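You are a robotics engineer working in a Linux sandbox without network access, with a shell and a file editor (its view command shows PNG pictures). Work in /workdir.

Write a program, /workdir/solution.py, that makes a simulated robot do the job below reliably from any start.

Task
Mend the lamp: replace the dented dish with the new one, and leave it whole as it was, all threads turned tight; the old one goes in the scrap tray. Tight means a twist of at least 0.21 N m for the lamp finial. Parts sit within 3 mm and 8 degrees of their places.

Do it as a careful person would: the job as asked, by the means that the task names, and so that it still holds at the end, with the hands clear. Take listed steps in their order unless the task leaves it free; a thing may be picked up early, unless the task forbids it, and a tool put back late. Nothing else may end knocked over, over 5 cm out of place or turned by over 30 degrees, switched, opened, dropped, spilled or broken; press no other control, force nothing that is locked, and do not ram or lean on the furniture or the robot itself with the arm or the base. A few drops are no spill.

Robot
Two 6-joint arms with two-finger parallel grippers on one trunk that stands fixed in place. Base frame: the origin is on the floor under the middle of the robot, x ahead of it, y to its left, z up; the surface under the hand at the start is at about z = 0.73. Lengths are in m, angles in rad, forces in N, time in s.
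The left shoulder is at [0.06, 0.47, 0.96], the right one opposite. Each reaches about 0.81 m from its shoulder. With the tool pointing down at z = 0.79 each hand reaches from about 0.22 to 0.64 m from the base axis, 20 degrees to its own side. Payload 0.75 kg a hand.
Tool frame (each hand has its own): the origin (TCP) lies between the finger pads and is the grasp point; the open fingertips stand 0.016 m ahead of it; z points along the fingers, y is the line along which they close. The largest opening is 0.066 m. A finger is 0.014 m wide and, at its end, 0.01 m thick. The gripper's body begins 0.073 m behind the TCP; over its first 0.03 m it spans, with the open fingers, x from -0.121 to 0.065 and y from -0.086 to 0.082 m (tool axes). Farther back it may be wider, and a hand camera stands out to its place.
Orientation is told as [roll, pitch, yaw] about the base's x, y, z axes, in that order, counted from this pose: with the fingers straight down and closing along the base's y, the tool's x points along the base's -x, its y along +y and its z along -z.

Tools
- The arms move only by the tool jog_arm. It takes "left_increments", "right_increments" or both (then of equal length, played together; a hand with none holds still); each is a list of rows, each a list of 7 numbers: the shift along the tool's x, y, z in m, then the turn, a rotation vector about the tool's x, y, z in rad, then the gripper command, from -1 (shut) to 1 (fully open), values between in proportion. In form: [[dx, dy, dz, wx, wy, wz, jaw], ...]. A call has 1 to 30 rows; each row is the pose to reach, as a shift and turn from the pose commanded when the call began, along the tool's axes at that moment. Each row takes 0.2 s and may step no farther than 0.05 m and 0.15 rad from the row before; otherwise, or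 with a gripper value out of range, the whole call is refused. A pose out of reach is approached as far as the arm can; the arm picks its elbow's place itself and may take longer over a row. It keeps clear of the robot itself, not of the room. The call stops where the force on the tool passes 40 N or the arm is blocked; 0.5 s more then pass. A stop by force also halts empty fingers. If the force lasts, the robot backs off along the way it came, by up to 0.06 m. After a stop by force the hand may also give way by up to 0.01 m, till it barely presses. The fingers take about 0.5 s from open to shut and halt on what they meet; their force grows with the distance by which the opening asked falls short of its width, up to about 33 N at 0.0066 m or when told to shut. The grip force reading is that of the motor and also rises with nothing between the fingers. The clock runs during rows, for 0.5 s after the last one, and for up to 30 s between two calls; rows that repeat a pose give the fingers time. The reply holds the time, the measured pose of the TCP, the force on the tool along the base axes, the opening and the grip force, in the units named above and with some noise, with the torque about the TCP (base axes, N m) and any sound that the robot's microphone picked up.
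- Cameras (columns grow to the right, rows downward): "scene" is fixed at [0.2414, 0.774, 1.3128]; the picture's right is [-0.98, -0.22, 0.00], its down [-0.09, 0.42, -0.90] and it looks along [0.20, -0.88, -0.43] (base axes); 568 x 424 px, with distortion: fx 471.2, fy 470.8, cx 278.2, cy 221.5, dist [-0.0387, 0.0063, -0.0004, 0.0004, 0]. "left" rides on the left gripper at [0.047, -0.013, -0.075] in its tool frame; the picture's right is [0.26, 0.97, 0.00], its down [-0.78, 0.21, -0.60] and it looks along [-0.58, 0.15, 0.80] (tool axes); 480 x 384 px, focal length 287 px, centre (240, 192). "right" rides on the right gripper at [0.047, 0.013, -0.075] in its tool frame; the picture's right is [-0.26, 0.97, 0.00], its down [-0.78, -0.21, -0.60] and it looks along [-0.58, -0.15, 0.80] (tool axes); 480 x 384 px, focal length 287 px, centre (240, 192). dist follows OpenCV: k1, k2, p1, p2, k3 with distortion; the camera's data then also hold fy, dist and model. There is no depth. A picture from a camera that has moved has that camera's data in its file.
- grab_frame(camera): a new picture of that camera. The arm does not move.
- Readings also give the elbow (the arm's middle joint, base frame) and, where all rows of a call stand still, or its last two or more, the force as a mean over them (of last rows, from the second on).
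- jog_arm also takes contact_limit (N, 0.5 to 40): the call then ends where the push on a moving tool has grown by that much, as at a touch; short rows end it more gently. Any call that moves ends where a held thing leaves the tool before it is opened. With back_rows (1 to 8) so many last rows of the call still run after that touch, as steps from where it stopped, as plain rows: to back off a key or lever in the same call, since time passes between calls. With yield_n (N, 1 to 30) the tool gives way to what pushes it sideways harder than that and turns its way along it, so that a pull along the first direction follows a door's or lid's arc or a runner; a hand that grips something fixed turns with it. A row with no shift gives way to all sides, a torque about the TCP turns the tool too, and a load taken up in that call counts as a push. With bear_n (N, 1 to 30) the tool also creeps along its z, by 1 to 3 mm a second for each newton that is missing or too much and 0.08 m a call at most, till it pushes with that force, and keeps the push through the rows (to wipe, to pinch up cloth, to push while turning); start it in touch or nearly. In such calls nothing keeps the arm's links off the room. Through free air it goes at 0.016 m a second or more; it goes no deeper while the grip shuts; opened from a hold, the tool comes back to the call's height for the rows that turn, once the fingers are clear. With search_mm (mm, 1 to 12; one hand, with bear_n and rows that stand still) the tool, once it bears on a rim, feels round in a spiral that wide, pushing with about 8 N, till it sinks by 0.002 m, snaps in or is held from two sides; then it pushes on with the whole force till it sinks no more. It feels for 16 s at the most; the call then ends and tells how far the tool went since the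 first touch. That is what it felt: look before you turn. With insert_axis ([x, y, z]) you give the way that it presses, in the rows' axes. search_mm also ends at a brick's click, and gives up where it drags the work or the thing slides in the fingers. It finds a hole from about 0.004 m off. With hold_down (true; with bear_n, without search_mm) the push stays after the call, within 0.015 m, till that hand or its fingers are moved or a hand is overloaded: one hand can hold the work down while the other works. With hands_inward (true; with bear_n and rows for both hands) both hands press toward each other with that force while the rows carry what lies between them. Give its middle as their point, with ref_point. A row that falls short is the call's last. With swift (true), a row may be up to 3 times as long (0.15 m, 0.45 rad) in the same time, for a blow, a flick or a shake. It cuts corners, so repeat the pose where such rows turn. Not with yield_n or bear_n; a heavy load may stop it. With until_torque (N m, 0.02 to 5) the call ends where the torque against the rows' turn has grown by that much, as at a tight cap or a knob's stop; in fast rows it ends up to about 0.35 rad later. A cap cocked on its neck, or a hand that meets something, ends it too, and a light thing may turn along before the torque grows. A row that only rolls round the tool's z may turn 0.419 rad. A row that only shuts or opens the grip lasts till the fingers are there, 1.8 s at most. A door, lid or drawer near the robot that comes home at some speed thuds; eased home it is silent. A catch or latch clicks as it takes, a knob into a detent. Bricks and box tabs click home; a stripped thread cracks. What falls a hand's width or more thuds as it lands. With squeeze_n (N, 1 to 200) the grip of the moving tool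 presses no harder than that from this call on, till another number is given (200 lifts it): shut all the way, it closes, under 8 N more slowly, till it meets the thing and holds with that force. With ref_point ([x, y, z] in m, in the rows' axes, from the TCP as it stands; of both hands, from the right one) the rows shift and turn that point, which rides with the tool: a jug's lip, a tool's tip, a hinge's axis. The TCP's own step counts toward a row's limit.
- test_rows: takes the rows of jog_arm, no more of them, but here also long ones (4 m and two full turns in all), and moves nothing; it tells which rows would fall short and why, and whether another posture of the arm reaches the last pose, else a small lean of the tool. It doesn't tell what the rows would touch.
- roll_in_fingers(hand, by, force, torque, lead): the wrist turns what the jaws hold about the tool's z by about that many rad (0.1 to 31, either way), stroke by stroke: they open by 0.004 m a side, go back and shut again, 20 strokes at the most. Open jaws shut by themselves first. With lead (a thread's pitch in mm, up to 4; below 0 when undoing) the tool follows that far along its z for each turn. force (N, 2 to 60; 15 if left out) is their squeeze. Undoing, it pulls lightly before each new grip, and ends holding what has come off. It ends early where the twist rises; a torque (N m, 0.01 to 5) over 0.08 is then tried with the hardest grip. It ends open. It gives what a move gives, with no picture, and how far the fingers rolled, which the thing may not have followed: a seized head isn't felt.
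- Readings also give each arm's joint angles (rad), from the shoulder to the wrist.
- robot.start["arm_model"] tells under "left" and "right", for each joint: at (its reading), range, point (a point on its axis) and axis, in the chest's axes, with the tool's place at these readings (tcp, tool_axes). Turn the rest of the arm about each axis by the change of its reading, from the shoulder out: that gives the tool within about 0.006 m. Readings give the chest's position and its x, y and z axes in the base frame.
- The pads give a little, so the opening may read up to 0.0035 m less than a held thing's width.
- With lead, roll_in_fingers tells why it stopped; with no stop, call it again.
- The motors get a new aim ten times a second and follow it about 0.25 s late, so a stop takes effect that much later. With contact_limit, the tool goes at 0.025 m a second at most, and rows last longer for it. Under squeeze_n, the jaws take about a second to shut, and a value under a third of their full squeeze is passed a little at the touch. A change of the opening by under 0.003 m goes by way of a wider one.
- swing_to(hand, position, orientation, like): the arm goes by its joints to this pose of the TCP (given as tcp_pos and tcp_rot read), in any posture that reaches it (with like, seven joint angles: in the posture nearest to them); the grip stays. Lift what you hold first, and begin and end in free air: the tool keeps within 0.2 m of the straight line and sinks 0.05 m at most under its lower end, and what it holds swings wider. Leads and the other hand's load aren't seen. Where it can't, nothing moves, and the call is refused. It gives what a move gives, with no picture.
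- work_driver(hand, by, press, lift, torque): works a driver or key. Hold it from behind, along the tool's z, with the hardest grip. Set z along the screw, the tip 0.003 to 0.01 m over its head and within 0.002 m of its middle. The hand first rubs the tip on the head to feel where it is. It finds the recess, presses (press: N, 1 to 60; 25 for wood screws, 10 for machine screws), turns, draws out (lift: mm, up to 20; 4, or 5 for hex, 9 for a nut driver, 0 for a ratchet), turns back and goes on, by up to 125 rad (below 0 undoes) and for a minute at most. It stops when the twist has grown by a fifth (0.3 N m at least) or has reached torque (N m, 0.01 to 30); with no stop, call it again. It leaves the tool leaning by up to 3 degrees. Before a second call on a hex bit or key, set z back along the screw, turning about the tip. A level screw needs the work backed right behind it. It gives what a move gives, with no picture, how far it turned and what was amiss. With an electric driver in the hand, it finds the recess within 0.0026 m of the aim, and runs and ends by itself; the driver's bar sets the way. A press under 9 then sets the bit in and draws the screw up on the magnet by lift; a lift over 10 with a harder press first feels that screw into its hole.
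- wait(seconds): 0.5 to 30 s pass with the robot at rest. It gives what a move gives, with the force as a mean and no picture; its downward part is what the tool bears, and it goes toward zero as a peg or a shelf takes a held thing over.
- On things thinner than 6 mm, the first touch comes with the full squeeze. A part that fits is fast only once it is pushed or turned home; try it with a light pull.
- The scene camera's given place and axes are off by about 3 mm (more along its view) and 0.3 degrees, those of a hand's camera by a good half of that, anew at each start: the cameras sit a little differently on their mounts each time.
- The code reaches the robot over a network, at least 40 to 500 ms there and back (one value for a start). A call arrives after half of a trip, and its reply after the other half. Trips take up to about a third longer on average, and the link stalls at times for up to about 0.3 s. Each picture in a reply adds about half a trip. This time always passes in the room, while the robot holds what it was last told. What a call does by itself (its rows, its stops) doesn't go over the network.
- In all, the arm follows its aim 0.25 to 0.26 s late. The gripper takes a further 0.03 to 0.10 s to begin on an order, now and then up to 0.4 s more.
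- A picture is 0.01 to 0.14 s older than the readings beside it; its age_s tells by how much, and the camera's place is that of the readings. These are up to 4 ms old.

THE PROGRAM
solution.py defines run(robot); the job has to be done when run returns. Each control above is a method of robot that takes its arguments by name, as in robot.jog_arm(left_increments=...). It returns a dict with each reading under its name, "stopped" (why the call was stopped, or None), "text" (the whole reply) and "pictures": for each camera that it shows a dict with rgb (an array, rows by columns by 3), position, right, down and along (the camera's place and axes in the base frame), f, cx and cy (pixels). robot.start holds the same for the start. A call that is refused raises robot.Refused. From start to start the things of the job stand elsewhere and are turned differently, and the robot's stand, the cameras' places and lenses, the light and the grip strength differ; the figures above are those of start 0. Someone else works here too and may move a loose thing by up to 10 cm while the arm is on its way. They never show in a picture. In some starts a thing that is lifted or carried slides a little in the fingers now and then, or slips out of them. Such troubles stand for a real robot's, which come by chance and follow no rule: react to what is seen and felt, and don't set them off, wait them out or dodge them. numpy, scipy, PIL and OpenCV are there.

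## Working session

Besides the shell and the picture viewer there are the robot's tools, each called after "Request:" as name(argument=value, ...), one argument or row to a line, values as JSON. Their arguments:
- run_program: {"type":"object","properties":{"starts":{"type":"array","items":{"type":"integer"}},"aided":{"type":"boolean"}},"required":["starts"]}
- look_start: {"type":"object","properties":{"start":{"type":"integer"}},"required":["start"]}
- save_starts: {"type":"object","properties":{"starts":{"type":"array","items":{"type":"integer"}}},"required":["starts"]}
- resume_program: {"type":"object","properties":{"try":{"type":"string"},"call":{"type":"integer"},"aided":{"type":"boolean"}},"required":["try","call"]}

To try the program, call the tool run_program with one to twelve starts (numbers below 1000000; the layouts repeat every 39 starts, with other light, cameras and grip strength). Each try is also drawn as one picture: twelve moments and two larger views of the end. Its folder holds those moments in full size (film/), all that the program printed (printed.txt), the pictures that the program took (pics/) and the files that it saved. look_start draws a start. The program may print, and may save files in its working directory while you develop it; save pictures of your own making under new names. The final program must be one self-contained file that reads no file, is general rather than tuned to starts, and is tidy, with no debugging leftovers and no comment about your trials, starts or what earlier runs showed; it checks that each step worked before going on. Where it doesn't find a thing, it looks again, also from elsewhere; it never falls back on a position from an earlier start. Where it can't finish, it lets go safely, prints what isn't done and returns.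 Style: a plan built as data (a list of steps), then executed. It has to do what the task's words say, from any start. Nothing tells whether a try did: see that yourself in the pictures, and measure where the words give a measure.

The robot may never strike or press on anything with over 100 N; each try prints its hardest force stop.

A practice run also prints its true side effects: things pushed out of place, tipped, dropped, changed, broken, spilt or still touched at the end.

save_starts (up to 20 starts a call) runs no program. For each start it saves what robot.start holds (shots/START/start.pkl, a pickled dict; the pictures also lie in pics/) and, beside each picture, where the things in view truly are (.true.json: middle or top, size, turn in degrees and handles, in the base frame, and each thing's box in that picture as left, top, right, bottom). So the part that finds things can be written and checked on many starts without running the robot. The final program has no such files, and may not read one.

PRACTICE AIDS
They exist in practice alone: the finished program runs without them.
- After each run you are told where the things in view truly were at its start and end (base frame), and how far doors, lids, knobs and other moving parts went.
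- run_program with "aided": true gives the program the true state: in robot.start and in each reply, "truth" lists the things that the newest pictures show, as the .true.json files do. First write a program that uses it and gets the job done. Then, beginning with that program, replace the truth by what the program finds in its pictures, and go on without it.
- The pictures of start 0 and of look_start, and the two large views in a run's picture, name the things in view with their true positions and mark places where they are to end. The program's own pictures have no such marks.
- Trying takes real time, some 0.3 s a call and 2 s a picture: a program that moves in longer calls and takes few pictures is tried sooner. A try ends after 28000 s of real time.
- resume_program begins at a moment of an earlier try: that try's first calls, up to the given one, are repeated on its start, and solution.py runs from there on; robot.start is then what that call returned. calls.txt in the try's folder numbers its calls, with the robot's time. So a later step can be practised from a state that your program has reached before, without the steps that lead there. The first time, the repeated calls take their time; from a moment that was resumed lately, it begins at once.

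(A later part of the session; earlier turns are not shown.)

```bash
cd /workdir; cat dev/src/a_geom.py dev/src/b_shapes.py
```

```text
"""Mend the temple lamp: swap its dented dish for the new one and tighten the finial again.

The hand cameras find each thing by fitting its outline to the picture. The same fit shows how
far the hand leans from what the motors read, so every grip is aimed relative to the thing itself.
Lengths are in m and angles in rad, except in the shape tables (mm, degrees).
"""
from collections import namedtuple

import cv2
import numpy as np
from scipy.spatial.transform import Rotation

MM = 0.001
UP = np.array([0.0, 0.0, 1.0])
TURN = 2 * np.pi


class Trouble(Exception):
    """A step did not work."""


class Dropped(Trouble):
    """The part is no longer in the fingers."""


# ---------------------------------------------------------------- geometry

def rot(vector):
    return Rotation.from_rotvec(vector).as_matrix()


def rotvec(matrix):
    return Rotation.from_matrix(matrix).as_rotvec()


def norm(v):
    return np.linalg.norm(v, axis=-1)


def unit(v):
    return v / np.maximum(norm(v), 1e-12)[..., None]


def bearing(v):
    return np.arctan2(v[..., 1], v[..., 0])


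def wrap(angle, period=TURN):
    return (angle + period / 2) % period - period / 2


def turn_onto(a, b):
    """The shortest rotation that takes direction a to direction b."""
    axis = np.cross(a, b)
    return rot(unit(axis) * np.arctan2(norm(axis), a @ b))


class Pose:
    """A place p and axes R (columns). Called on points, it maps them to the outer frame."""

    def __init__(self, p=(0, 0, 0), R=np.eye(3)):
        self.p, self.R = np.array(p, float), np.array(R, float)

    def __call__(self, points):
        return np.asarray(points) @ self.R.T + self.p

    def __matmul__(self, other):
        return Pose(self(other.p), self.R @ other.R)

    def __add__(self, shift):
        return Pose(self.p + shift, self.R)

    @property
    def inv(self):
        return Pose(-self.R.T @ self.p, self.R.T)

    @property
    def z(self):
        return self.R[:, 2]

    @property
    def yaw(self):
        return bearing((turn_onto(self.z, UP) @ self.R)[:, 0])

    def turned(self, R, about):
        return Pose(about + R @ (self.p - about), R @ self.R)

    def toward(self, other, share):
        return Pose(self.p + share * (other.p - self.p), rot(share * rotvec(other.R @ self.R.T)) @ self.R)


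def upright(p, yaw=0.0):
    return Pose(p, rot(yaw * UP))


# ---------------------------------------------------------------- shapes of the things
# edges(eye, step) gives points on the lines that an eye sees, their directions, and the outward
# normal where a line is part of the silhouette. hides(points, rays) tells which points lie behind
# the shape, from samples along their lines of sight. cloud holds points on its surface.

class Lathe:
    """A turned body, from its outline (radius, height), bottom first."""

    def __init__(self, outline, bore=0.0):
        self.outline = np.reshape(outline, (-1, 2)) * MM
        self.bore = bore * MM
        (_, bottom), (_, top) = self.outline[[0, -1]]
        heights = np.r_[self.outline[:, 1], np.arange(bottom, top, 0.012)]
        radii = np.interp(heights, *self.outline.T[::-1])
        self.cloud = np.array([[r * np.cos(a), r * np.sin(a), z]
                               for r, z in zip(radii, heights) for a in np.arange(16) * TURN / 16])

    def edges(self, eye, step):
        line = np.vstack([[self.bore, self.outline[0, 1]], self.outline, [self.bore, self.outline[-1, 1]]])
        sides = np.diff(line, axis=0)
        normals = unit(sides[:, ::-1] * [1, -1])
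        away = norm(eye[:2]) + 1e-9
        rows = [np.zeros((0, 9))]
        for start, side, n in zip(line, sides, normals):
            lever = n[0] * start[0] - n[1] * (eye[2] - start[1])
            if abs(lever) < abs(n[0]) * away:
                count = max(1, round(norm(side) / step))
                grazing = np.arccos(lever / (n[0] * away))
                rows += [[*(start + side * (k + 0.5) / count), angle, *unit(side), 0, *n, 1]
                         for k in range(count) for angle in (-grazing, grazing)]
        corners = list(zip(line[1:-1], normals[:-1], normals[1:]))
        if self.bore:
            inward = np.array([-1, 0])
            corners += [(line[0], inward, normals[0]), (line[-1], normals[-1], inward)]
        for (r, z), below, above in corners:
            if below[0] * above[1] > below[1] * above[0]:
                angles = np.linspace(-np.pi, np.pi, max(8, int(TURN * r / step)), endpoint=False)
                one, two = (n[0] * (away * np.cos(angles) - r) + n[1] * (eye[2] - z) > 0 for n in (below, above))
                ring = np.tile([r, z, 0, 0, 0, 1, *unit(below + above), 0], (len(angles), 1))
                ring[:, 2], ring[:, 8] = angles, (one != two) & (r > self.bore)
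                rows.append(ring[(one != two) | (one & two & (below @ above < 0.6))])
        r, z, angle, along_r, along_z, around, normal_r, normal_z, outer = np.vstack(rows).T[..., None]
        out = np.hstack([np.cos(angle + bearing(eye)), np.sin(angle + bearing(eye)), 0 * angle])
        return (out * r + UP * z, out * along_r + UP * along_z + np.cross(UP, out) * around,
                (out * normal_r + UP * normal_z) * outer)

    def hides(self, points, rays):
        radius = np.interp(rays[..., 2], *self.outline.T[::-1], left=0, right=0)
        return (np.hypot(rays[..., 0], rays[..., 1]) < radius - 0.4 * MM).any(1)


class Bowl:
    """The five-spouted bowl of a dish, from its rim (angle from a spout, radius), its height,
    and its dents (angle, depth, half width)."""

    def __init__(self, rim, height, dents=()):
        self.table = np.reshape(rim, (-1, 2)) * [np.pi / 180, MM]
        self.dents = np.reshape(dents, (-1, 3)) * [np.pi / 180, MM, np.pi / 180]
        self.height = height * MM
        self.cloud = self.rim(np.arange(30) * TURN / 30)

    def rim(self, angle):
        middle, depth, width = self.dents.T
        dent = np.exp(-0.5 * (wrap(angle[:, None] - middle) / width) ** 2) @ depth
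        r = np.interp(np.abs(wrap(angle, SPOUTS)), *self.table.T) - dent
        return np.stack([r * np.cos(angle), r * np.sin(angle), self.height - dent / 2], -1)

    def edges(self, eye, step):
        angle = np.linspace(0, TURN, int(0.3 / step), endpoint=False)
        along = unit(self.rim(angle + 0.02) - self.rim(angle - 0.02))
        return self.rim(angle), along, np.cross(along, UP)

    def hides(self, points, rays):
        def depth(q):
            share = norm(q[..., :2]) / np.interp(np.abs(wrap(bearing(q), SPOUTS)), *self.table.T)
            floor = self.height * np.maximum((share - 0.45) / 0.55, 0.16)
            return np.minimum(q[..., 2] - floor, self.height - q[..., 2])

        held_in = (depth(points) > -MM) & (points[:, 2] > 7 * MM) & (rays[:, -1, 2] > points[:, 2] + 0.04)
        return (depth(rays) > 0.3 * MM).any(1) & ~held_in


class Tray:
    """A square tray, from its half widths at the bottom and the rim, and its height."""

    def __init__(self, bottom, rim, height):
        self.rings = ((bottom * MM, 0.0), (rim * MM, height * MM))
        self.cloud = self.edges(UP, 0.015)[0]

    def edges(self, eye, step):
        rows = []
        for out in np.array([[1, 0, 0], [0, 1, 0], [-1, 0, 0], [0, -1, 0]]):
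            along, facing = np.cross(UP, out), eye @ out > self.rings[1][0] + 0.1 * eye[2]
            for half, z in self.rings[0 if facing else 1:]:
                rows += [(out * half + along * s + UP * z, along, out * (not (facing and z)))
                         for s in np.arange(0.012 - half, half - 0.012, step)]
        return np.transpose(rows, (1, 0, 2))

    def hides(self, points, rays):
        return np.zeros(len(points), bool)


class Fingers:
    """The straight edges of the two open fingers, in the tool frame."""

    OUTLINE = np.array([[25, 27.8, -55], [9, 0.5, 15.5], [-0.4, -0.2, 14], [-27.3, 7.5, -55]]) * MM
    hides = Tray.hides

    @classmethod
    def corners(cls, width):
        return [(cls.OUTLINE + [0, width / 2, 0]) * [1, side, 1] for side in (-1, 1)]

    def edges(self, eye, step):
        rows = [(a + (b - a) * share, unit(b - a), np.zeros(3))
                for finger in self.corners(OPEN) for a, b in zip(finger, finger[1:])
                for share in np.linspace(0, 1, int(norm(b - a) / step) + 3)[1:-1]]
        return np.transpose(rows, (1, 0, 2))


OPEN = 0.066          # largest opening of the fingers
SPOUTS = TURN / 5     # angle between two spouts of a dish
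BOARD = 0.745         # rough height of the work board
ROD_TIP = 0.203       # above the bottom of the foot
PITCH = 0.001         # of the finial's thread

HUB = Lathe([21.3, 0, 21, 3.5, 11.3, 3.6, 11.2, 14, 12.1, 15, 12.3, 34, 13.1, 35.5, 13.7, 40], 3.5)
RIM = [0, 59, 2.5, 58.5, 5, 56.4, 8, 53.4, 12, 49.7, 18, 47.9, 36, 47.8]
SHAPES = {
    'foot': [Lathe([58, 0, 59, 3.6, 56, 7.4, 50.3, 13.8, 43.7, 20, 35, 26, 22, 31, 15, 34, 12, 37, 15.5, 40, 14, 44]),
             Lathe([3, 44, 3, ROD_TIP / MM])],
    'long stem': [Lathe([14, 0, 15.5, 1.6, 15.6, 4.8, 13.5, 6.5, 9.5, 8, 13.2, 11.8, 14.5, 16, 14.5, 20.6, 13, 24.6,
                         9.5, 29, 13, 33.4, 14.5, 37.4, 14.5, 42, 13.2, 46.2, 9.5, 50, 13.5, 51.5, 15.6, 53.2,
                         15.5, 56.4, 14, 58], 3.5)],
    'dented dish': [HUB, Bowl(RIM, 21.3, [179, 5.8, 10, 252, 5, 8, 324, 8.4, 13])],
    'new dish': [HUB, Bowl(RIM, 21.6)],
    'short stem': [Lathe([14.4, 0, 15.7, 1.4, 15.7, 5.2, 13.5, 6.5, 9.5, 8, 12.5, 10, 13.6, 13, 12.3, 16, 9.4, 18,
                          12.3, 20, 13.6, 23, 12.5, 26, 9.5, 28, 13.5, 29.5, 15.7, 30.8, 15.7, 34.6, 14.4, 36], 3.5)],
    'collar': [Lathe([14.4, 0, 17.7, 2.3, 20.1, 4.8, 21.5, 8.5, 21.6, 18], 3.5)],
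    'finial': [Lathe([14.7, 0, 14.6, 14.2, 7.6, 16.3, 11.3, 19.3, 13, 23, 12.8, 26.9, 10.6, 30.9, 5.5, 34, 8, 35.8,
                      4, 38.1, 4.5, 41.1, 3.1, 47, 0.4, 52])],
    'tray': [Tray(73, 75, 24)],
}

# seat: height of the part's bottom in the lamp. The pads, 'ahead' of the TCP, take it at the
# height 'grip', where it is 'width' wide; they come to it with the given opening.
Part = namedtuple('Part', 'seat height grip ahead width opening')
PARTS = {
    'foot': Part(0.0, 0.044, 0, 0, 0, 0),
    'long stem': Part(0.044, 0.058, 0, 0, 0, 0),
    'dented dish': Part(0.102, 0.040, 0.037, 0.0, 0.0265, 0.052),
    'new dish': Part(0.102, 0.040, 0.037, 0.0, 0.0265, 0.052),
    'short stem': Part(0.142, 0.036, 0.032, -0.006, 0.0296, OPEN),
    'collar': Part(0.178, 0.018, 0.014, 0.007, 0.0425, OPEN),
    'finial': Part(0.196, 0.052, 0.010, 0.010, 0.0283, OPEN),
}


def cloud_of(model):
    points = np.vstack([shape.cloud + level * UP for shape, level in model])
    return points[np.unique(np.round(points / 0.012), axis=0, return_index=True)[1]]
```

```bash
cd /workdir; cat dev/src/c_vision.py
```

```text
# ---------------------------------------------------------------- finding a shape in a picture
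# A model is a list of (shape, height of its bottom).

Fit = namedtuple('Fit', 'pose score count')


def sample(image, uv, mode=cv2.INTER_LINEAR):
    grid = np.clip(uv, -9, 9999).astype(np.float32).reshape(len(uv), -1, 2)
    return cv2.remap(image, grid, None, mode).reshape(uv.shape[:-1] + image.shape[2:])


def doubled(normals):
    """Directions as (cos, sin) of twice their angle, so that opposite ones are alike."""
    return np.stack([normals[:, 0] ** 2 - normals[:, 1] ** 2, 2 * normals[:, 0] * normals[:, 1]], 1)


def uncertainty(pose, pivot, shift, lean=0.002, spin=0.002, aim=0.0):
    """Covariance of a pose's (shift, turn): its own, and that of the camera's aim about the pivot."""
    own = np.diag(np.r_[np.broadcast_to(shift, 3), lean, lean, spin] ** 2)
    lever = np.r_[np.cross(np.eye(3), pose.p - pivot).T, np.eye(3)]
    return own + lever @ lever.T * aim ** 2


class Picture:
    """A hand camera's picture, as maps of its edges and of the board's red."""

    def __init__(self, shot, tool, mount):
        self.rgb, self.tool, self.camera = shot['rgb'], tool, tool @ mount
        self.f, self.centre = shot['f'], np.array([shot['cx'], shot['cy']]) - 0.5
        smooth = cv2.GaussianBlur(self.rgb.astype(np.float32), (0, 0), 0.8)
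        gx, gy = (cv2.Sobel(smooth, -1, *order) / 8 for order in ((1, 0), (0, 1)))
        xx, yy, xy = (gx * gx).sum(2), (gy * gy).sum(2), (gx * gy).sum(2)
        self.tensor = np.dstack([xx - yy, 2 * xy, xx + yy])
        self.field = self.tensor[..., :2] / (self.tensor[..., 2:] + 60)
        self.red = np.clip((np.log(smooth + 8) @ np.float32([1, -2, 1]) - 0.15) / 0.35, 0, 1)
        self.free = np.zeros(xx.shape, np.uint8)
        self.free[3:-3, 3:-3] = 1

    def project(self, points):
        local = (points - self.camera.p) @ self.camera.R
        return local[..., :2] / np.maximum(local[..., 2:], 0.005) * self.f + self.centre

    def shows(self, uv):
        return sample(self.free, uv, cv2.INTER_NEAREST) > 0

    def cover(self, uv):
        """Leaves the region around these picture points out of all later fits."""
        hull = cv2.convexHull(np.round(uv).astype(np.int32))
        cv2.fillPoly(self.free, [hull], 0)
        cv2.polylines(self.free, [hull], True, 0, 7)

    def cover_fingers(self, width):
        for corners in Fingers.corners(width):
            a, b, c, d = self.project(self.tool(corners))
            self.cover(np.array([b + 900 * unit(a - b), b, c, c + 900 * unit(d - c)]))

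    def outline(self, model, pose, spacing=3.0):
        """The model's visible edges in its own frame: rows of point, direction, normal, shape number."""
        eye = pose.inv(self.camera.p)
        rows = []
        for number, (shape, level) in enumerate(model):
            step = spacing * norm(eye - (level + 0.02) * UP) / self.f
            points, along, outward = shape.edges(eye - level * UP, step)
            rows.append(np.c_[points + level * UP, along, outward, np.full(len(points), number)])
        edges = np.vstack(rows)
        rays = edges[:, None, :3] + unit(eye - edges[:, None, :3]) * np.linspace(0.04, 0.42, 45)[:, None] ** 2
        for shape, level in model:
            seen = ~shape.hides(edges[:, :3] - level * UP, rays - level * UP)
            edges, rays = edges[seen], rays[seen]
        return edges

    def lines(self, edges, pose):
        """The edge points in space, in the picture, and their outward normals in the picture."""
        points = pose(edges[:, :3])
        uv = self.project(points)
        along, outward = (self.project(points + 1e-4 * edges[:, k:k + 3] @ pose.R.T) - uv for k in (3, 6))
        normals = unit(along)[:, ::-1] * [1, -1]
        return points, uv, normals * np.where((outward * normals).sum(1) < 0, -1, 1)[:, None]

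    def match(self, edges, pose, reach):
        """For each edge point: how far along its normal the picture has that edge, and how surely."""
        points, uv, normals = self.lines(edges, pose)
        offsets = np.arange(-reach - 1, reach + 1.1, 0.5)
        across = uv[:, None] + offsets[:, None] * normals[:, None]
        tensor = sample(self.tensor, across)
        strength = np.sqrt(np.maximum(2 * (tensor[..., :2] * doubled(normals)[:, None]).sum(2) - tensor[..., 2], 0))
        outside, inside = (sample(self.red, across + side * normals[:, None]) for side in (2.5, -2.5))
        liking = 1 + 0.8 * (outside - inside) * edges[:, 6:9].any(1)[:, None]
        merit = (liking * strength / (strength + 12) * np.exp(-0.5 * (offsets / reach) ** 2))[:, 1:-1]
        merit *= (strength[:, 1:-1] >= strength[:, :-2]) & (strength[:, 1:-1] > strength[:, 2:])
        each, best = np.arange(len(uv)), merit.argmax(1) + 1
        before, peak, after = (strength[each, best + k] for k in (-1, 0, 1))
        offset = offsets[best] + np.clip((before - after) / np.minimum(before - 2 * peak + after, -1e-6), -1, 1) / 4
        sure = (merit.max(1) > 0) * peak ** 2 / (peak ** 2 + 40) * np.minimum(liking[each, best], 1)
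        slope = np.c_[normals * self.f, -(normals * (uv - self.centre)).sum(1)] @ self.camera.R.T
        slope /= np.maximum((points - self.camera.p) @ self.camera.z, 0.005)[:, None]
        return np.c_[slope, np.cross(points - pose.p, slope)], offset, sure, self.shows(uv)

    def refine(self, model, pose, prior, spread, rounds=((8, 6), (4, 3, 2), (2, 2))):
        """Robust Gauss-Newton fit of the pose; spread is its covariance around the prior."""
        stiffness = np.linalg.inv(spread)
        for reaches in rounds:
            edges = self.outline(model, pose)
            if len(edges) < 8:
                return Fit(pose, 0.0, 0)
            for reach in reaches:
                jacobian, offset, sure, shown = self.match(edges, pose, reach)
                drift = np.r_[pose.p - prior.p, rotvec(pose.R @ prior.R.T)]
                step = np.zeros(6)
                for _ in range(4):
                    weight = 0.25 * shown * sure / ((reach / 3) ** 2 + (offset - jacobian @ step) ** 2)
                    step = np.linalg.solve(jacobian.T * weight @ jacobian + stiffness,
                                           jacobian.T @ (weight * offset) - stiffness @ drift)
                pose = Pose(pose.p + step[:3], rot(step[3:]) @ pose.R)
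        good = shown * sure * np.exp(-0.5 * ((offset - jacobian @ step) / 0.9) ** 2)
        return Fit(pose, good.sum() / max(shown.sum(), 1), int(shown.sum()))

    def search(self, model, priors, spread, tries=4000, keep=4):
        """Tries many poses around the priors on blurred edge maps, then refines the best few."""
        fields = [cv2.GaussianBlur(self.field * self.free[..., None], (0, 0), blur) for blur in (5, 3.5, 2.5)]
        random, root = np.random.default_rng(0), np.linalg.cholesky(spread)
        hopefuls = []
        for prior in priors:
            edges = self.outline(model, prior, 6.0)
            if len(edges) < 8:
                continue
            edges = edges[::len(edges) // 160 + 1]
            points, _, normals = self.lines(edges, prior)
            best = np.zeros((1, 6))
            for field, count, width in zip(fields, (tries, tries // 3, tries // 4), (1, 0.25, 0.1)):
                steps = best[np.arange(count) % len(best)] + width * random.normal(size=(count, 6)) @ root.T
                steps = np.r_[best, steps]
                uv = self.project((points - prior.p) @ rot(-steps[:, 3:]) + prior.p + steps[:, None, :3])
                score = (sample(field, uv) * doubled(normals)).sum(2).mean(1)
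                order = np.argsort(-score)[:40]
                best = steps[order]
            tried = []
            for k in order:
                if all(norm(uv[k] - uv[other]).mean() > 6 for other in tried):
                    tried.append(k)
                    hopefuls.append((score[k], Pose(prior.p + steps[k, :3], rot(steps[k, 3:]) @ prior.R), prior))
        hopefuls.sort(key=lambda h: -h[0])
        fits = [self.refine(model, pose, prior, spread) for _, pose, prior in hopefuls[:keep]]
        return max(fits, key=lambda fit: (fit.score - 0.25) * fit.count, default=Fit(priors[0], 0.0, 0))
```

```bash
cd /workdir; cat dev/src/d_arm.py
```

```text
# ---------------------------------------------------------------- moving an arm
# Joints: heading, rise of the upper arm, bend of the elbow, forearm roll, wrist pitch, hand roll.

LOWEST = np.array([-2.2, 0.19, 0.1, -2.2, 0.28, -2.95])
HIGHEST = np.array([2.2, 2.6, 2.6, 2.2, 2.12, 2.95])
FINGERS_DOWN = np.diag([-1.0, 1.0, -1.0])


def euler(axes, angles):
    return Rotation.from_euler(axes, angles).as_matrix()


class Arm:
    """One arm. Its poses are those of the true hand, as far as its camera has shown them."""

    def __init__(self, robot, side):
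        self.robot, self.side, self.reply = robot, side, robot.start
        model = robot.start['arm_model'][side]
        shoulder, elbow, wrist = np.array(model['point'])[[1, 3, 5]]
        self.shoulder = shoulder + robot.start['chest position']
        self.upper, self.fore, self.hand = norm(elbow - shoulder), norm(wrist - elbow), norm(model['tcp'] - wrist)
        self.true_turn = np.eye(3)      # from the hand's axes as read to its true axes
        self.ways = np.zeros(6)         # which way each joint last moved
        self.jaw = 1.0
        self.load = self.load_pose = None
        shot = robot.start['pictures'][side]
        axes = Rotation.from_matrix(np.transpose([shot['right'], shot['down'], shot['along']])).as_matrix()
        self.mount = self.tool.inv @ Pose(shot['position'], axes)

    def read(self, name):
        return np.array(self.reply[f'{self.side}_{name}'])

    @property
    def tool(self):
        return Pose(self.read('tcp_pos'), self.true_turn @ euler('xyz', self.read('tcp_rot')) @ FINGERS_DOWN)

    @property
    def q(self):
        return self.solve(self.tool)[0]

    def heading_to(self, point):
        return bearing(point - self.shoulder)

    def solve(self, pose):
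        """The joints for a pose, and how far the arm could still stretch there."""
        R = self.true_turn.T @ pose.R
        wrist = pose.p - self.hand * R[:, 2] - self.shoulder
        a, b, c = self.upper, self.fore, norm(wrist)
        bend = np.arccos(np.clip((c * c - a * a - b * b) / (2 * a * b), -1, 1))
        rise = np.arctan2(wrist[2], norm(wrist[:2])) + np.arctan2(b * np.sin(bend), a + b * np.cos(bend))
        M = euler('ZY', [bearing(wrist), np.pi / 2 - rise + bend]).T @ R
        q = [bearing(wrist), rise, bend, bearing(M[:, 2]), np.arccos(np.clip(M[2, 2], -1, 1)), bearing(M[2] * [-1, 1, 0])]
        return np.array(q), a + b - c

    def reaches(self, pose, spare=0.005):
        q, stretch = self.solve(pose)
        return stretch >= spare and (q > LOWEST).all() and (q < HIGHEST).all()

    def links(self, q):
        """Elbow, wrist, TCP and hand axes (as read) for rows of joints."""
        heading, rise, bend = np.atleast_2d(q).T[:3]
        upper = euler('ZY', np.c_[heading, np.pi / 2 - rise])
        fore = euler('ZY', np.c_[heading, np.pi / 2 - rise + bend])
        R = fore @ euler('ZYZ', np.atleast_2d(q)[:, 3:])
        elbow = self.shoulder + self.upper * upper[..., 2]
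        wrist = elbow + self.fore * fore[..., 2]
        return elbow, wrist, wrist + self.hand * R[..., 2], R

    def within_reach(self, pose):
        """The pose, with the fingers tipped outward as far as it takes to reach it."""
        sideways = rot(self.heading_to(pose.p) * UP)[:, 1]
        for tip in np.arange(0, 1.0, 0.03):
            tipped = pose.turned(rot(-tip * sideways), pose.p)
            if self.solve(tipped)[1] >= 0.008:
                break
        return tipped

    def boxes(self):
        """Boxes in the tool frame (lowest and highest corner) that hold the hand and its load."""
        half = self.read('width') / 2
        boxes = [[[-0.014, -half - 0.016, -0.02], [0.014, half + 0.016, 0.016]],
                 [[-0.03, -half - 0.03, -0.073], [0.03, half + 0.03, -0.02]],
                 [[-0.121, -0.088, -0.14], [0.067, 0.088, -0.073]],
                 [[-0.05, -0.05, -0.24], [0.05, 0.05, -0.14]]]
        return np.array(boxes)

    def body(self):
        """Points on this arm, for the other one to keep away from."""
        elbow, wrist, _, _ = self.links(self.q)
        corners = [np.where([k & 1, k & 2, k & 4], high, low) for low, high in self.boxes() for k in range(8)]
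        return np.vstack([np.linspace(self.shoulder, elbow[0], 7), np.linspace(elbow[0], wrist[0], 7), self.tool(corners)])

    def gaps(self, q, obstacles):
        """For rows of joints, the least distance to the obstacles (rows of point and radius)."""
        elbow, wrist, tcp, R = self.links(q)
        R = self.true_turn @ R
        points, radius = obstacles[:, :3], obstacles[:, 3]
        local = (points - tcp[:, None]) @ R
        gaps = [norm(np.maximum(np.maximum(low - local, local - high), 0)) for low, high in self.boxes()]
        axis, offset = unit(wrist - elbow)[:, None], points - elbow[:, None]
        gaps.append(norm(offset - axis * np.clip((offset * axis).sum(2), 0, self.fore)[..., None]) - 0.04)
        if self.load:
            local = self.load_pose.inv(local)
            girth = max(norm(shape.cloud[:, :2]).max() for shape in SHAPES[self.load])
            half = PARTS[self.load].height / 2
            gaps.append(np.hypot(np.maximum(norm(local[..., :2]) - girth, 0),
                                 np.maximum(np.abs(local[..., 2] - half) - half, 0)))
        body = np.array([[x, y, -0.073] for x in (-0.121, 0.067) for y in (-0.088, 0.088)])
        lowest = (tcp[:, 2:] + R[:, 2] @ body.T).min(1)
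        return np.minimum((np.min(gaps, 0) - radius).min(1), lowest - BOARD)

    def jog(self, rows, **options):
        rows = [[*map(float, row), self.jaw] for row in rows]
        self.reply = self.robot.jog_arm(**{self.side + '_increments': rows}, **options)
        stopped = self.reply['stopped']
        if stopped and 'left the tool' in stopped:
            raise Dropped(f'the {self.load} slipped out of the fingers')
        return stopped

    def aim_for(self, q):
        """A joint trails its aim by its play. The shoulder's play and sag grow with the arm's lever."""
        lever = self.upper * np.cos(q[1]) + self.fore * np.cos(q[1] - q[2])
        play, sag = np.array([[2, 1.5 + 22 * lever, 5.5, 4, 4, 3], [0, 40 * lever, 0, 0, 0, 0]]) / 1000
        return q + self.ways * play + sag

    def follow(self, path, pace=1.0, **options):
        """Goes through rows of joints, aiming beyond each by the joints' play. Returns why it stopped."""
        fine = [self.q]
        for q in path:
            _, _, tcp, R = self.links(np.linspace(fine[-1], q, 9))
            shift = norm(np.diff(tcp, axis=0)).max() / 0.03
            turn = norm(rotvec(R[1:] @ R[:-1].transpose(0, 2, 1))).max() / 0.095
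            fine += list(np.linspace(fine[-1], q, int(8 * max(shift, turn) / pace) + 2)[1:])
        for first in range(1, len(fine), 30):
            last = self.q
            aims = [self.aim_for(last)]
            for q in fine[first:first + 30]:
                self.ways = np.where(np.abs(q - last) > 0.0008, np.sign(q - last), self.ways)
                aims.append(self.aim_for(q))
                last = q
            _, _, tcp, R = self.links(aims)
            stopped = self.jog(np.c_[(tcp[1:] - tcp[0]) @ R[0], rotvec(R[0].T @ R[1:])], **options)
            if stopped and not options:
                raise Trouble(f'the {self.side} arm was stopped: {stopped}')
            if stopped:
                return stopped
        return None

    def move(self, goal, pace=0.6):
        """Moves the TCP on a straight line."""
        start = self.tool
        count = int(norm(goal.p - start.p) / (0.025 * pace)) + 1
        path = [self.solve(self.within_reach(start.toward(goal, (k + 1) / count)))[0] for k in range(count)]
        if np.abs(np.diff([self.q, *path], axis=0)).max() > 2:
            raise Trouble(f'the {self.side} wrist cannot turn that way')
        self.follow(path, pace)

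    def settle(self, goal, within=0.001):
        """Moves there, and again until the hand has really arrived."""
        for _ in range(5):
            if norm((goal.p - self.tool.p) * [1, 1, 0.6]) < within and norm(rotvec(goal.R @ self.tool.R.T)) < 0.015:
                break
            self.move(goal)

    def travel(self, goal, obstacles):
        """Goes to a pose by the shortest way that keeps clear of the obstacles."""
        ends = self.q, self.solve(goal)[0]
        if not self.reaches(goal, 0.002):
            raise Trouble(f'the {self.side} hand cannot reach {goal.p.round(3)}')

        def raised(pose, height, pull):
            inward = -rot(self.heading_to(pose.p) * UP)[:, 0]
            via = self.within_reach(pose + max(height - pose.p[2], 0) * UP + pull * inward)
            return np.clip(self.solve(via)[0], LOWEST, HIGHEST)

        def cost(route):
            legs = list(zip(route, route[1:]))
            path = np.vstack([np.linspace(a, b, int(np.abs(b - a)[:5].max() / 0.03 + abs(b - a)[5] / 0.15) + 2)
                              for a, b in legs])
            gaps = self.gaps(path, obstacles)
            _, _, tcp, _ = self.links(path)
            steps = norm(np.diff(tcp, axis=0)) + 0.03 * np.abs(np.diff(path[:, 5]))
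            blocked = gaps.min() < min(0.012, gaps[0] - 0.003, gaps[-1] - 0.003)
            return 100 * blocked + steps @ (1 + (np.maximum(0.05 - gaps[1:], 0) / 0.01) ** 2), gaps.min()

        least, gap = cost(ends)
        route = ends
        if gap < 0.04:
            for height in (0.0, 0.9, 0.97, 1.04, 1.1):
                for pull in (0.0, 0.08, 0.18):
                    one, two = raised(self.tool, height, pull), raised(goal, height, pull)
                    for vias in ([one], [two], [one, two]):
                        price = cost([ends[0], *vias, ends[1]])[0]
                        if price < least:
                            least, route = price, [ends[0], *vias, ends[1]]
        if least >= 100:
            raise Trouble(f'the {self.side} hand has no free way to {goal.p.round(3)}')
        self.follow(route[1:])

    def strain(self, poses, obstacles):
        """For each pose, how cramped and contorted the arm is there; infinite where it will not do."""
        solved = [self.solve(pose) for pose in poses]
        q, stretch = (np.array(column) for column in zip(*solved))
        possible = (stretch > 0.008) & (q > LOWEST).all(1) & (q < HIGHEST).all(1)
        gaps = np.zeros(len(q))
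        if possible.any():
            gaps[possible] = self.gaps(q[possible], obstacles)
        costs = 60 * np.maximum(0.045 - gaps, 0) + 15 * np.maximum(0.03 - stretch, 0) + 2 * np.maximum(0.55 - q[:, 4], 0)
        costs += 0.3 * np.abs(q[:, 3]) + 0.1 * np.abs(q[:, 5]) + 2 * (np.abs(q[:, 5]) > 2.7)
        return np.where(gaps > 0.012, costs, np.inf)

    def roll(self, by, step=0.38, **options):
        """Turns the hand about its own z. Returns why it stopped."""
        count = int(abs(by) / step) + 1
        self.ways[5] = np.sign(by)
        return self.jog([[0, 0, 0, 0, 0, by * (k + 1) / count] for k in range(count)], **options)

    def open(self, width=OPEN):
        self.jaw = 2 * width / OPEN - 1
        self.jog([np.zeros(6)])

    def shut(self, force):
        self.jaw = -1.0
        self.jog([np.zeros(6)], squeeze_n=force)
        return float(self.read('width'))

    def pressing(self, force):
        """The options for a move in which the hand bears straight down with this force."""
        return dict(bear_n=force, insert_axis=(-self.tool.R[2]).tolist())

    def press_down(self, force, depth, **options):
        """Lowers the hand by about this depth, or until it bears on something."""
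        self.jog(np.zeros((int(depth / 0.004) + 1, 6)), **self.pressing(force), **options)

    def twist(self, readings=1):
        """The torque with which the hand turns about its own z."""
        total = 0.0
        for k in range(readings):
            if k:
                self.reply = self.robot.wait(seconds=0.5)
            total -= self.read('wrist_torque') @ self.tool.z
        return total / readings

    def picture(self, fingers_covered=True):
        picture = Picture(self.robot.grab_frame(camera=self.side)['pictures'][self.side], self.tool, self.mount)
        if fingers_covered:
            picture.cover_fingers(self.read('width'))
        return picture
```

```bash
cd /workdir; cat dev/src/e_job.py
```

```text
# ---------------------------------------------------------------- what is where

CELL = 0.005
GRID = np.stack(np.meshgrid(np.arange(0.1, 0.85, CELL), np.arange(-0.7, 0.6, CELL), [0.0], indexing='ij'), -1)[:, :, 0]
# Hand poses for an overview (x, y to the arm's own side, z, outward lean), and for waiting.
OVERVIEWS = [(0.25, 0.17, 1.17, -0.12), (0.35, 0.17, 1.17, 0.12), (0.3, 0.34, 1.15, 0.0), (0.43, 0.14, 1.1, 0.2)]
REST = (0.27, 0.42, 1.12, 0.0)
# Radius and height of the patch that a standing thing makes on the red board.
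PATCH = {'lamp': (0.057, 0.005), 'tray': (0.08, 0.02), 'new dish': (0.052, 0.022), 'dented dish': (0.052, 0.022),
         'short stem': (0.018, 0.02), 'collar': (0.021, 0.015), 'finial': (0.017, 0.02)}
SURE = 0.45           # share of its outline that a fit has to find
THREAD = 6.0 * TURN   # of the finial, from tight to free


def hand_pose(p, heading, lean):
    """Fingers down, leaning toward the heading, and closing across it."""
    return Pose(p, euler('ZY', [heading, np.pi - lean]))


def disc(radius):
    size = 2 * round(radius / CELL) + 1
    return cv2.getStructuringElement(cv2.MORPH_ELLIPSE, (size, size)).astype(np.float32)


def merit(fit):
    return (fit.score - 0.25) * fit.count


class Bench:
    """The two arms, and what their cameras have shown."""

    def __init__(self, robot):
        self.left, self.right = self.arms = Arm(robot, 'left'), Arm(robot, 'right')
        self.stack = ['foot', 'long stem', 'dented dish', 'short stem', 'collar', 'finial']
        self.at = {}                                  # the lamp, the tray and the loose parts
        self.bare = np.zeros(GRID.shape[:2], bool)    # where the board was seen
        self.undone = 0.0                             # how far the finial is unscrewed

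    def other(self, arm):
        return self.right if arm is self.left else self.left

    def model(self, name):
        if name != 'lamp':
            return [(shape, 0.0) for shape in SHAPES[name]]
        return [(shape, self.level(part)) for part in self.stack for shape in SHAPES[part]]

    def level(self, part):
        return PARTS[part].seat + (part == 'finial') * np.clip(self.undone, 0, THREAD) / TURN * PITCH

    def seat(self, part):
        return self.at['lamp'] + self.level(part) * UP

    def home(self, part):
        """The thing that a part belongs to just now, and the part's own pose."""
        return ('lamp', self.seat(part)) if part in self.stack else (part, self.at[part])

    def solids(self, ignore=None):
        """Rows of point and radius on all that stands on the board, and on the card behind it."""
        clouds = [np.zeros((0, 3))] + [pose(cloud_of(self.model(name))) for name, pose in self.at.items() if name != ignore]
        if self.bare.any():
            far_edge = GRID[self.bare][:, 0].max()
            clouds.append([[far_edge + 0.01 + 0.5 * z, y, BOARD + z]
                           for y in np.arange(-0.6, 0.5, 0.05) for z in np.arange(0, 0.3, 0.04)])
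        return np.pad(np.vstack(clouds), ((0, 0), (0, 1)))

    def travel(self, arm, goal):
        other = np.pad(self.other(arm).body(), ((0, 0), (0, 1)), constant_values=0.045)
        arm.travel(goal, np.r_[self.solids(), other])

    def fit(self, picture, name, guess, shift, aim, any_yaw=False):
        """Fits a standing thing near the guess."""
        model = self.model(name)
        kinds = [type(shape) for shape, _ in model]
        period = SPOUTS if Bowl in kinds else TURN / 4 if Tray in kinds else 0.0
        yaws = np.arange(6) * period / 6 if any_yaw and period else [0.0]
        spread = uncertainty(guess, picture.tool.p, shift, spin=0.08 if period else 0.002, aim=aim)
        priors = [upright(guess.p, guess.yaw + yaw) for yaw in yaws]
        fits = [picture.search(model, priors, spread, 4000 if len(priors) == 1 else 1500)]
        if fits[0].score > 0.3 and any(shape in SHAPES['dented dish'][1:] for shape, _ in model):
            for k in range(1, 5):
                pose = fits[0].pose @ upright([0, 0, 0], k * SPOUTS)
                fits.append(picture.refine(model, pose, upright(guess.p, pose.yaw), spread, ((4, 3, 2), (2, 2))))
        return max(fits, key=merit)

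    def accept(self, arm, picture, name, fit):
        """Takes a fit as true. The thing stands upright, so what lean it seems to have is the hand's."""
        level = turn_onto(fit.pose.z, UP)
        arm.true_turn = level @ arm.true_turn
        picture.tool, picture.camera = (pose.turned(level, picture.tool.p) for pose in (picture.tool, picture.camera))
        self.at[name] = fit.pose.turned(level, picture.tool.p)

    def look(self, arm, name, picture=None, near=False):
        """Looks for a thing at its known place, and notes exactly where it is."""
        picture = picture or arm.picture()
        tries = [(0.003, 0.012, False)] * near + [(0.012, 0.035, False), (0.02, 0.035, True)]
        for shift, aim, any_yaw in tries:
            fit = self.fit(picture, name, self.at[name], [shift, shift, min(shift, 0.006)], aim, any_yaw)
            if fit.score > SURE and fit.count >= 40:
                self.accept(arm, picture, name, fit)
                return True
        return False

    def top_view(self, picture, height):
        """The picture laid on a level plane: where it shows red, and where it shows anything."""
        uv = picture.project(GRID + height * UP)
        return sample(picture.red, uv), picture.shows(uv).astype(np.float32)

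    def spot(self, arm, picture, name):
        """Searches a whole picture for a thing that stands on the board."""
        radius, height = PATCH[name]
        red, seen = self.top_view(picture, BOARD + height)

        def share(image, inner, outer):
            total = [cv2.filter2D(x, -1, disc(outer)) - (inner > 0) * cv2.filter2D(x, -1, disc(inner))
                     for x in (image * seen, seen)]
            return total[0] / (total[1] + 0.1 * disc(outer).sum())

        likely = share(1 - red, 0, 0.85 * radius) * share(red, 1.15 * radius, 1.15 * radius + 0.02)
        fits = []
        for _ in range(3):
            place = GRID.reshape(-1, 3)[likely.argmax()]
            if likely.max() < 0.2:
                break
            likely[norm(GRID - place) < radius] = 0
            fit = self.fit(picture, name, upright(place + BOARD * UP), [0.008, 0.008, 0.006], 0.035, any_yaw=True)
            if fit.score > (0.5 if name == 'lamp' else 0.63) and fit.count >= 50:
                fits.append(fit)
        if fits:
            self.accept(arm, picture, name, max(fits, key=merit))
        return bool(fits)

    def go_to(self, arm, view):
        x, y, z, lean = view
        goal = arm.within_reach(hand_pose([x, np.sign(arm.shoulder[1]) * y, z], 0.0, lean))
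        if norm(goal.p - arm.tool.p) > 0.02:
            self.travel(arm, goal)

    def call(self, arm):
        """Makes room for this arm."""
        self.go_to(self.other(arm), REST)
        return arm

    def nearest(self, place):
        """The arm nearer to a place; the right one in doubt, as it has more room for parts."""
        left, right = (norm(place - arm.shoulder) for arm in self.arms)
        return self.left if left < right - 0.025 else self.right

    def find(self, arm, name):
        """Searches for a thing that is not where it was, from one viewpoint after another."""
        if self.spot(arm, arm.picture(), name):
            return
        for seeker in (arm, self.other(arm)):
            for view in OVERVIEWS:
                self.go_to(seeker, view)
                if self.spot(seeker, seeker.picture(), name):
                    self.call(arm)
                    return
            self.go_to(seeker, REST)
        raise Trouble(f'the {name} is nowhere to be seen')

    def calibrate(self, arm, picture):
        """Finds the camera's true place on the hand from the fingers in its picture."""
        fit = picture.search([(Fingers(), 0.0)], [picture.tool], np.eye(6) * 0.002 ** 2)
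        if fit.score > SURE:
            arm.mount = fit.pose.inv @ picture.camera
            picture.camera = picture.tool @ arm.mount

    def survey(self):
        """Finds the lamp, the new dish, the tray and the free parts of the board."""
        wanted = ('lamp', 'tray', 'new dish')
        for arm in self.arms:
            arm.move(arm.tool + max(1.1 - arm.tool.p[2], 0.005) * UP)
        for arm in sorted(self.arms, key=lambda arm: abs(arm.tool.p[1])):
            if abs(arm.tool.p[1]) < 0.17:
                self.go_to(arm, OVERVIEWS[0])
        for number, view in enumerate(OVERVIEWS):
            for arm in self.arms:
                self.go_to(arm, view)
                picture = arm.picture(fingers_covered=False)
                self.calibrate(arm, picture)
                picture.cover_fingers(OPEN)
                if [name for name in wanted if self.spot(arm, picture, name)]:
                    red, seen = self.top_view(picture, BOARD)
                    self.bare |= cv2.morphologyEx(np.uint8(red * seen > 0.6), cv2.MORPH_OPEN, np.uint8(disc(0.01))) > 0
            if number and all(name in self.at for name in wanted):
                return
        raise Trouble('not found: ' + ', '.join(name for name in wanted if name not in self.at))
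```

```bash
cd /workdir; cat dev/src/f_handle.py
```

```text
# ---------------------------------------------------------------- taking and placing a part

HEADINGS = np.arange(30) * TURN / 30
LEANS = np.arange(0, 0.75, 0.1)
LIGHT, CARRY, FIRM = 10, 20, 60     # squeeze, N


def grip_pose(part, base, heading, lean):
    """The hand's pose when it holds a part that stands at base."""
    pose = hand_pose(base.p + (PARTS[part].grip + 0.005 * np.sin(lean)) * UP, heading, lean)
    return pose + -PARTS[part].ahead * pose.z


def cheapest(choices, costs, what):
    if not np.isfinite(np.min(costs, initial=np.inf)):
        raise Trouble(f'there is no way to {what}')
    return choices[int(np.argmin(costs))]


class Handler(Bench):
    """An end of a part's way is given as (thing that it lies on or in, the part's pose there)."""

    def headroom(self, part, thing):
        """How far a part has to rise to be clear of its place."""
        return ROD_TIP + 0.008 - self.level(part) if thing == 'lamp' else 0.03

    def stand_off(self, arm, part, thing, grip):
        """The pose behind a grip from which the hand looks, and to which it draws back."""
        height = PARTS[part].height
        top = max(height, ROD_TIP - self.level(part)) if thing == 'lamp' else height + 0.04 * (thing == 'tray')
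        return arm.within_reach(grip + (PARTS[part].grip + PARTS[part].ahead - top - 0.045) * grip.z)

    def grip_costs(self, arm, part, end, lean, headings=HEADINGS):
        thing, base = end
        solids, grips = self.solids(thing), [grip_pose(part, base, heading, lean) for heading in headings]
        costs = arm.strain(grips, solids) + arm.strain([grip + self.headroom(part, thing) * UP for grip in grips], solids)
        for k in np.flatnonzero(np.isfinite(costs)):
            costs[k] += 0.3 * arm.strain([self.stand_off(arm, part, thing, grips[k])], solids)[0]
        return costs

    def best_way(self, part, ends, arms, leans=LEANS):
        """A part keeps its lean in the fingers, so the arm and lean have to suit all ends of its way."""
        ways = [(arm, lean) for arm in arms for lean in leans]
        costs = [2 * lean + sum(self.grip_costs(arm, part, end, lean).min() for end in ends) for arm, lean in ways]
        return cheapest(ways, costs, f'carry the {part}')

    def carrier(self, part, end, arms, leans=LEANS):
        """The arm that takes the part to this end. If none can, the part is first put within reach."""
        try:
            arm = self.best_way(part, [self.home(part), end], arms, leans)[0]
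        except Trouble:
            arm = self.best_way(part, [end], arms, leans)[0]
            giver = self.call(self.best_way(part, [self.home(part)], self.arms)[0])
            self.take(giver, part)
            self.park(giver, arm)
        return self.call(arm)

    def visit(self, arm, thing, viewpoint):
        """Goes to look at a thing, until it is where the viewpoint was chosen for."""
        for _ in range(5):
            before = self.at[thing].p
            self.travel(arm, viewpoint())
            if not self.look(arm, thing):
                self.find(arm, thing)
            elif norm(self.at[thing].p - before) < 0.012:
                return
        raise Trouble(f'the {thing} could not be made out')

    def centre(self, arm, part, heading, lean):
        """With the open fingers round a part, looks once more and sets them exactly."""
        if not self.look(arm, self.home(part)[0], near=True):
            raise Trouble(f'the {part} is not between the fingers')
        arm.settle(grip_pose(part, self.home(part)[1], heading, lean))

    def reach_for(self, arm, part, choose):
        """Brings the open fingers round a part; choose() gives the heading and lean for its present place."""
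        thing, way = self.home(part)[0], []

        def viewpoint():
            way[:] = choose()
            return self.stand_off(arm, part, thing, grip_pose(part, self.home(part)[1], *way))

        self.visit(arm, thing, viewpoint)
        if PARTS[part].opening < OPEN:
            arm.open(PARTS[part].opening)
        arm.move(grip_pose(part, self.home(part)[1], *way))
        self.centre(arm, part, *way)

    def grasp(self, arm, part, squeeze):
        width = arm.shut(squeeze)
        if abs(width - PARTS[part].width) > 0.004:
            raise Trouble(f'the fingers shut on {width:.3f} m, not on the {part}')

    def lift(self, arm, part):
        """Raises the gripped part clear of its place, and makes sure that it came along."""
        thing, base = self.home(part)
        arm.load, arm.load_pose = part, arm.tool.inv @ base
        arm.load_pose.p[1] = 0.0
        self.stack.pop() if thing == 'lamp' else self.at.pop(part)
        arm.move(arm.tool + (self.headroom(part, thing) + 0.012) * UP, pace=0.3)
        self.check_hold(arm)

    def take(self, arm, part, ends=(), leans=LEANS, turn=None):
        """Picks a part up with a lean that suits these ends too; a dish at this turn from a spout."""
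        def choose():
            lean = self.best_way(part, [self.home(part), *ends], [arm], leans)[1]
            headings = HEADINGS if turn is None else self.at[part].yaw + turn + SPOUTS * np.arange(5)
            return cheapest(headings, self.grip_costs(arm, part, self.home(part), lean, headings), f'take the {part}'), lean

        self.reach_for(arm, part, choose)
        self.grasp(arm, part, CARRY)
        self.lift(arm, part)

    def check_hold(self, arm):
        """Finds how the part sits in the fingers. Returns the picture, with the part covered."""
        part = arm.load
        if arm.read('width') < 0.01:
            raise Dropped(f'the {part} slipped out of the fingers')
        picture = arm.picture(fingers_covered='dish' in part)
        axes = np.kron(np.eye(2), arm.tool.R)
        for wide in (1, 3):
            spread = np.diag([0.002 * wide, 0.0007, 0.002 * wide, 0.015, 0.06 * wide, 0.02 * wide]) ** 2
            fit = picture.search(self.model(part), [arm.tool @ arm.load_pose], axes @ spread @ axes.T)
            if fit.score > SURE:
                break
        else:
            raise Trouble(f'the {part} cannot be made out in the fingers')
        arm.load_pose = arm.tool.inv @ fit.pose
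        picture.cover_fingers(arm.read('width'))
        picture.cover(picture.project(fit.pose(cloud_of(self.model(part)))))
        return picture

    def holding(self, arm, place, yaw):
        """The hand's pose that has the held part upright at this place."""
        return upright(place, yaw) @ arm.load_pose.inv

    def put_costs(self, arm, place, yaws, ignore=None):
        solids = self.solids(ignore)
        return sum(arm.strain([self.holding(arm, place + rise * UP, yaw) for yaw in yaws], solids) for rise in (0, 0.08))

    def let_go(self, arm, thing):
        """Opens the fingers and draws them back from the part."""
        part, arm.load = arm.load, None
        arm.open(PARTS[part].opening)
        arm.move(self.stand_off(arm, part, thing, arm.tool))
        if PARTS[part].opening < OPEN:
            arm.open()

    def set_down(self, arm, place, yaw):
        """Stands the held part on what is below it, at about this place."""
        part = arm.load
        arm.settle(self.holding(arm, place + 0.014 * UP, yaw), 0.003)
        arm.press_down(3, 0.03)
        self.at[part] = upright(arm.tool(arm.load_pose.p), yaw)
        self.let_go(arm, part)
        if not self.look(arm, part, near=True):
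            raise Trouble(f'the {part} does not stand where it was put')

    def room(self, part):
        """For each cell of the board, how much of it would stay free round the part."""
        return cv2.distanceTransform(np.uint8(self.bare), cv2.DIST_L2, 5) * CELL - PATCH[part][0]

    def free_places(self, part, arms):
        """Places on the board for a part, within reach of these arms, the best first."""
        def short_of(space, least, ample):
            return np.where(space < least, np.inf, 25 * np.maximum(ample - space, 0))

        costs = short_of(self.room(part), 0.015, 0.05) + 2 * norm((GRID - self.at['lamp'].p)[..., :2])
        for name, pose in self.at.items():
            away = np.linalg.norm((GRID - pose.p)[..., :2], 6 if name == 'tray' else 2, -1) - PATCH[name][0] - PATCH[part][0]
            costs += short_of(away, 0.025, 0.06 if name == 'tray' else 0.1 if name == 'lamp' else 0.08)
        for arm in arms:
            costs += short_of(0.68 - norm((GRID - arm.shoulder)[..., :2]), 0, 0.12)
        for _ in range(25):
            cost, place = costs.min(), GRID.reshape(-1, 3)[costs.argmin()]
            if np.isfinite(cost):
                costs[norm(GRID - place) < 0.03] = np.inf
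                yield cost, place + self.at['lamp'].p[2] * UP

    def park(self, arm, taker):
        """Stands the held part on a free place of the board that the taker reaches too."""
        part, yaws = arm.load, HEADINGS[::2]
        for _ in range(5):
            choices, costs = [], []
            for cost, place in self.free_places(part, {arm, taker}):
                if cost < min(costs, default=np.inf):
                    choices += [(place, yaw) for yaw in yaws]
                    costs += list(cost + self.put_costs(arm, place, yaws))
            place, yaw = cheapest(choices, costs, f'put the {part} down')
            self.travel(arm, self.holding(arm, place + 0.08 * UP, yaw))
            red, seen = self.top_view(self.check_hold(arm), place[2])
            away = norm((GRID - place)[..., :2])
            seen = (seen > 0) & (away < 0.12)
            self.bare[seen] = cv2.blur(red, (2, 2))[seen] > 0.25
            if self.room(part).flat[away.argmin()] >= 0.015:
                return self.set_down(arm, place, yaw)
        raise Trouble(f'there is no room for the {part}')

    def onto_rod(self, arm, yaws):
        """Brings the held part over the rod's tip, with one of these yaws, and gets the rod into its bore."""
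        part = arm.load

        def over(gap, yaw):
            return self.holding(arm, self.at['lamp'].p + (ROD_TIP + gap) * UP, yaw)

        def depth():
            return self.at['lamp'].p[2] + ROD_TIP - arm.tool(arm.load_pose.p)[2]

        costs = arm.strain([over(0.004, yaw) for yaw in yaws], self.solids('lamp'))
        yaw = cheapest(yaws, costs, f'bring the {part} over the rod')
        self.travel(arm, arm.within_reach(over(0.04, yaw)))
        for attempt in range(3):
            for gap in (0.04, 0.008):
                if attempt or gap < 0.01:
                    arm.move(over(gap, yaw))
                picture = self.check_hold(arm)
                if 'dish' not in part and not self.look(arm, 'lamp', picture, near=gap < 0.01):
                    raise Trouble('the lamp is not under the hand')
            arm.settle(over(0.004, yaw))
            if part != 'finial':
                arm.press_down(3, 0.008)
            if depth() < 0.005:
                arm.press_down(3, 0.008, search_mm=5)
            if depth() > 0.005 or part == 'finial':
                return yaw
        raise Trouble(f'the {part} does not go onto the rod')

    def is_seated(self, arm, part):
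        """Whether a new picture shows this part on top of the lamp, in its place."""
        picture = arm.picture()
        if not self.look(arm, 'lamp', picture, near=True):
            return False
        seat = self.seat(part)
        fit = self.fit(picture, part, seat, [0.002, 0.002, 0.003], 0.0)
        return fit.score > SURE and norm(fit.pose.p - seat.p) < 0.003
```

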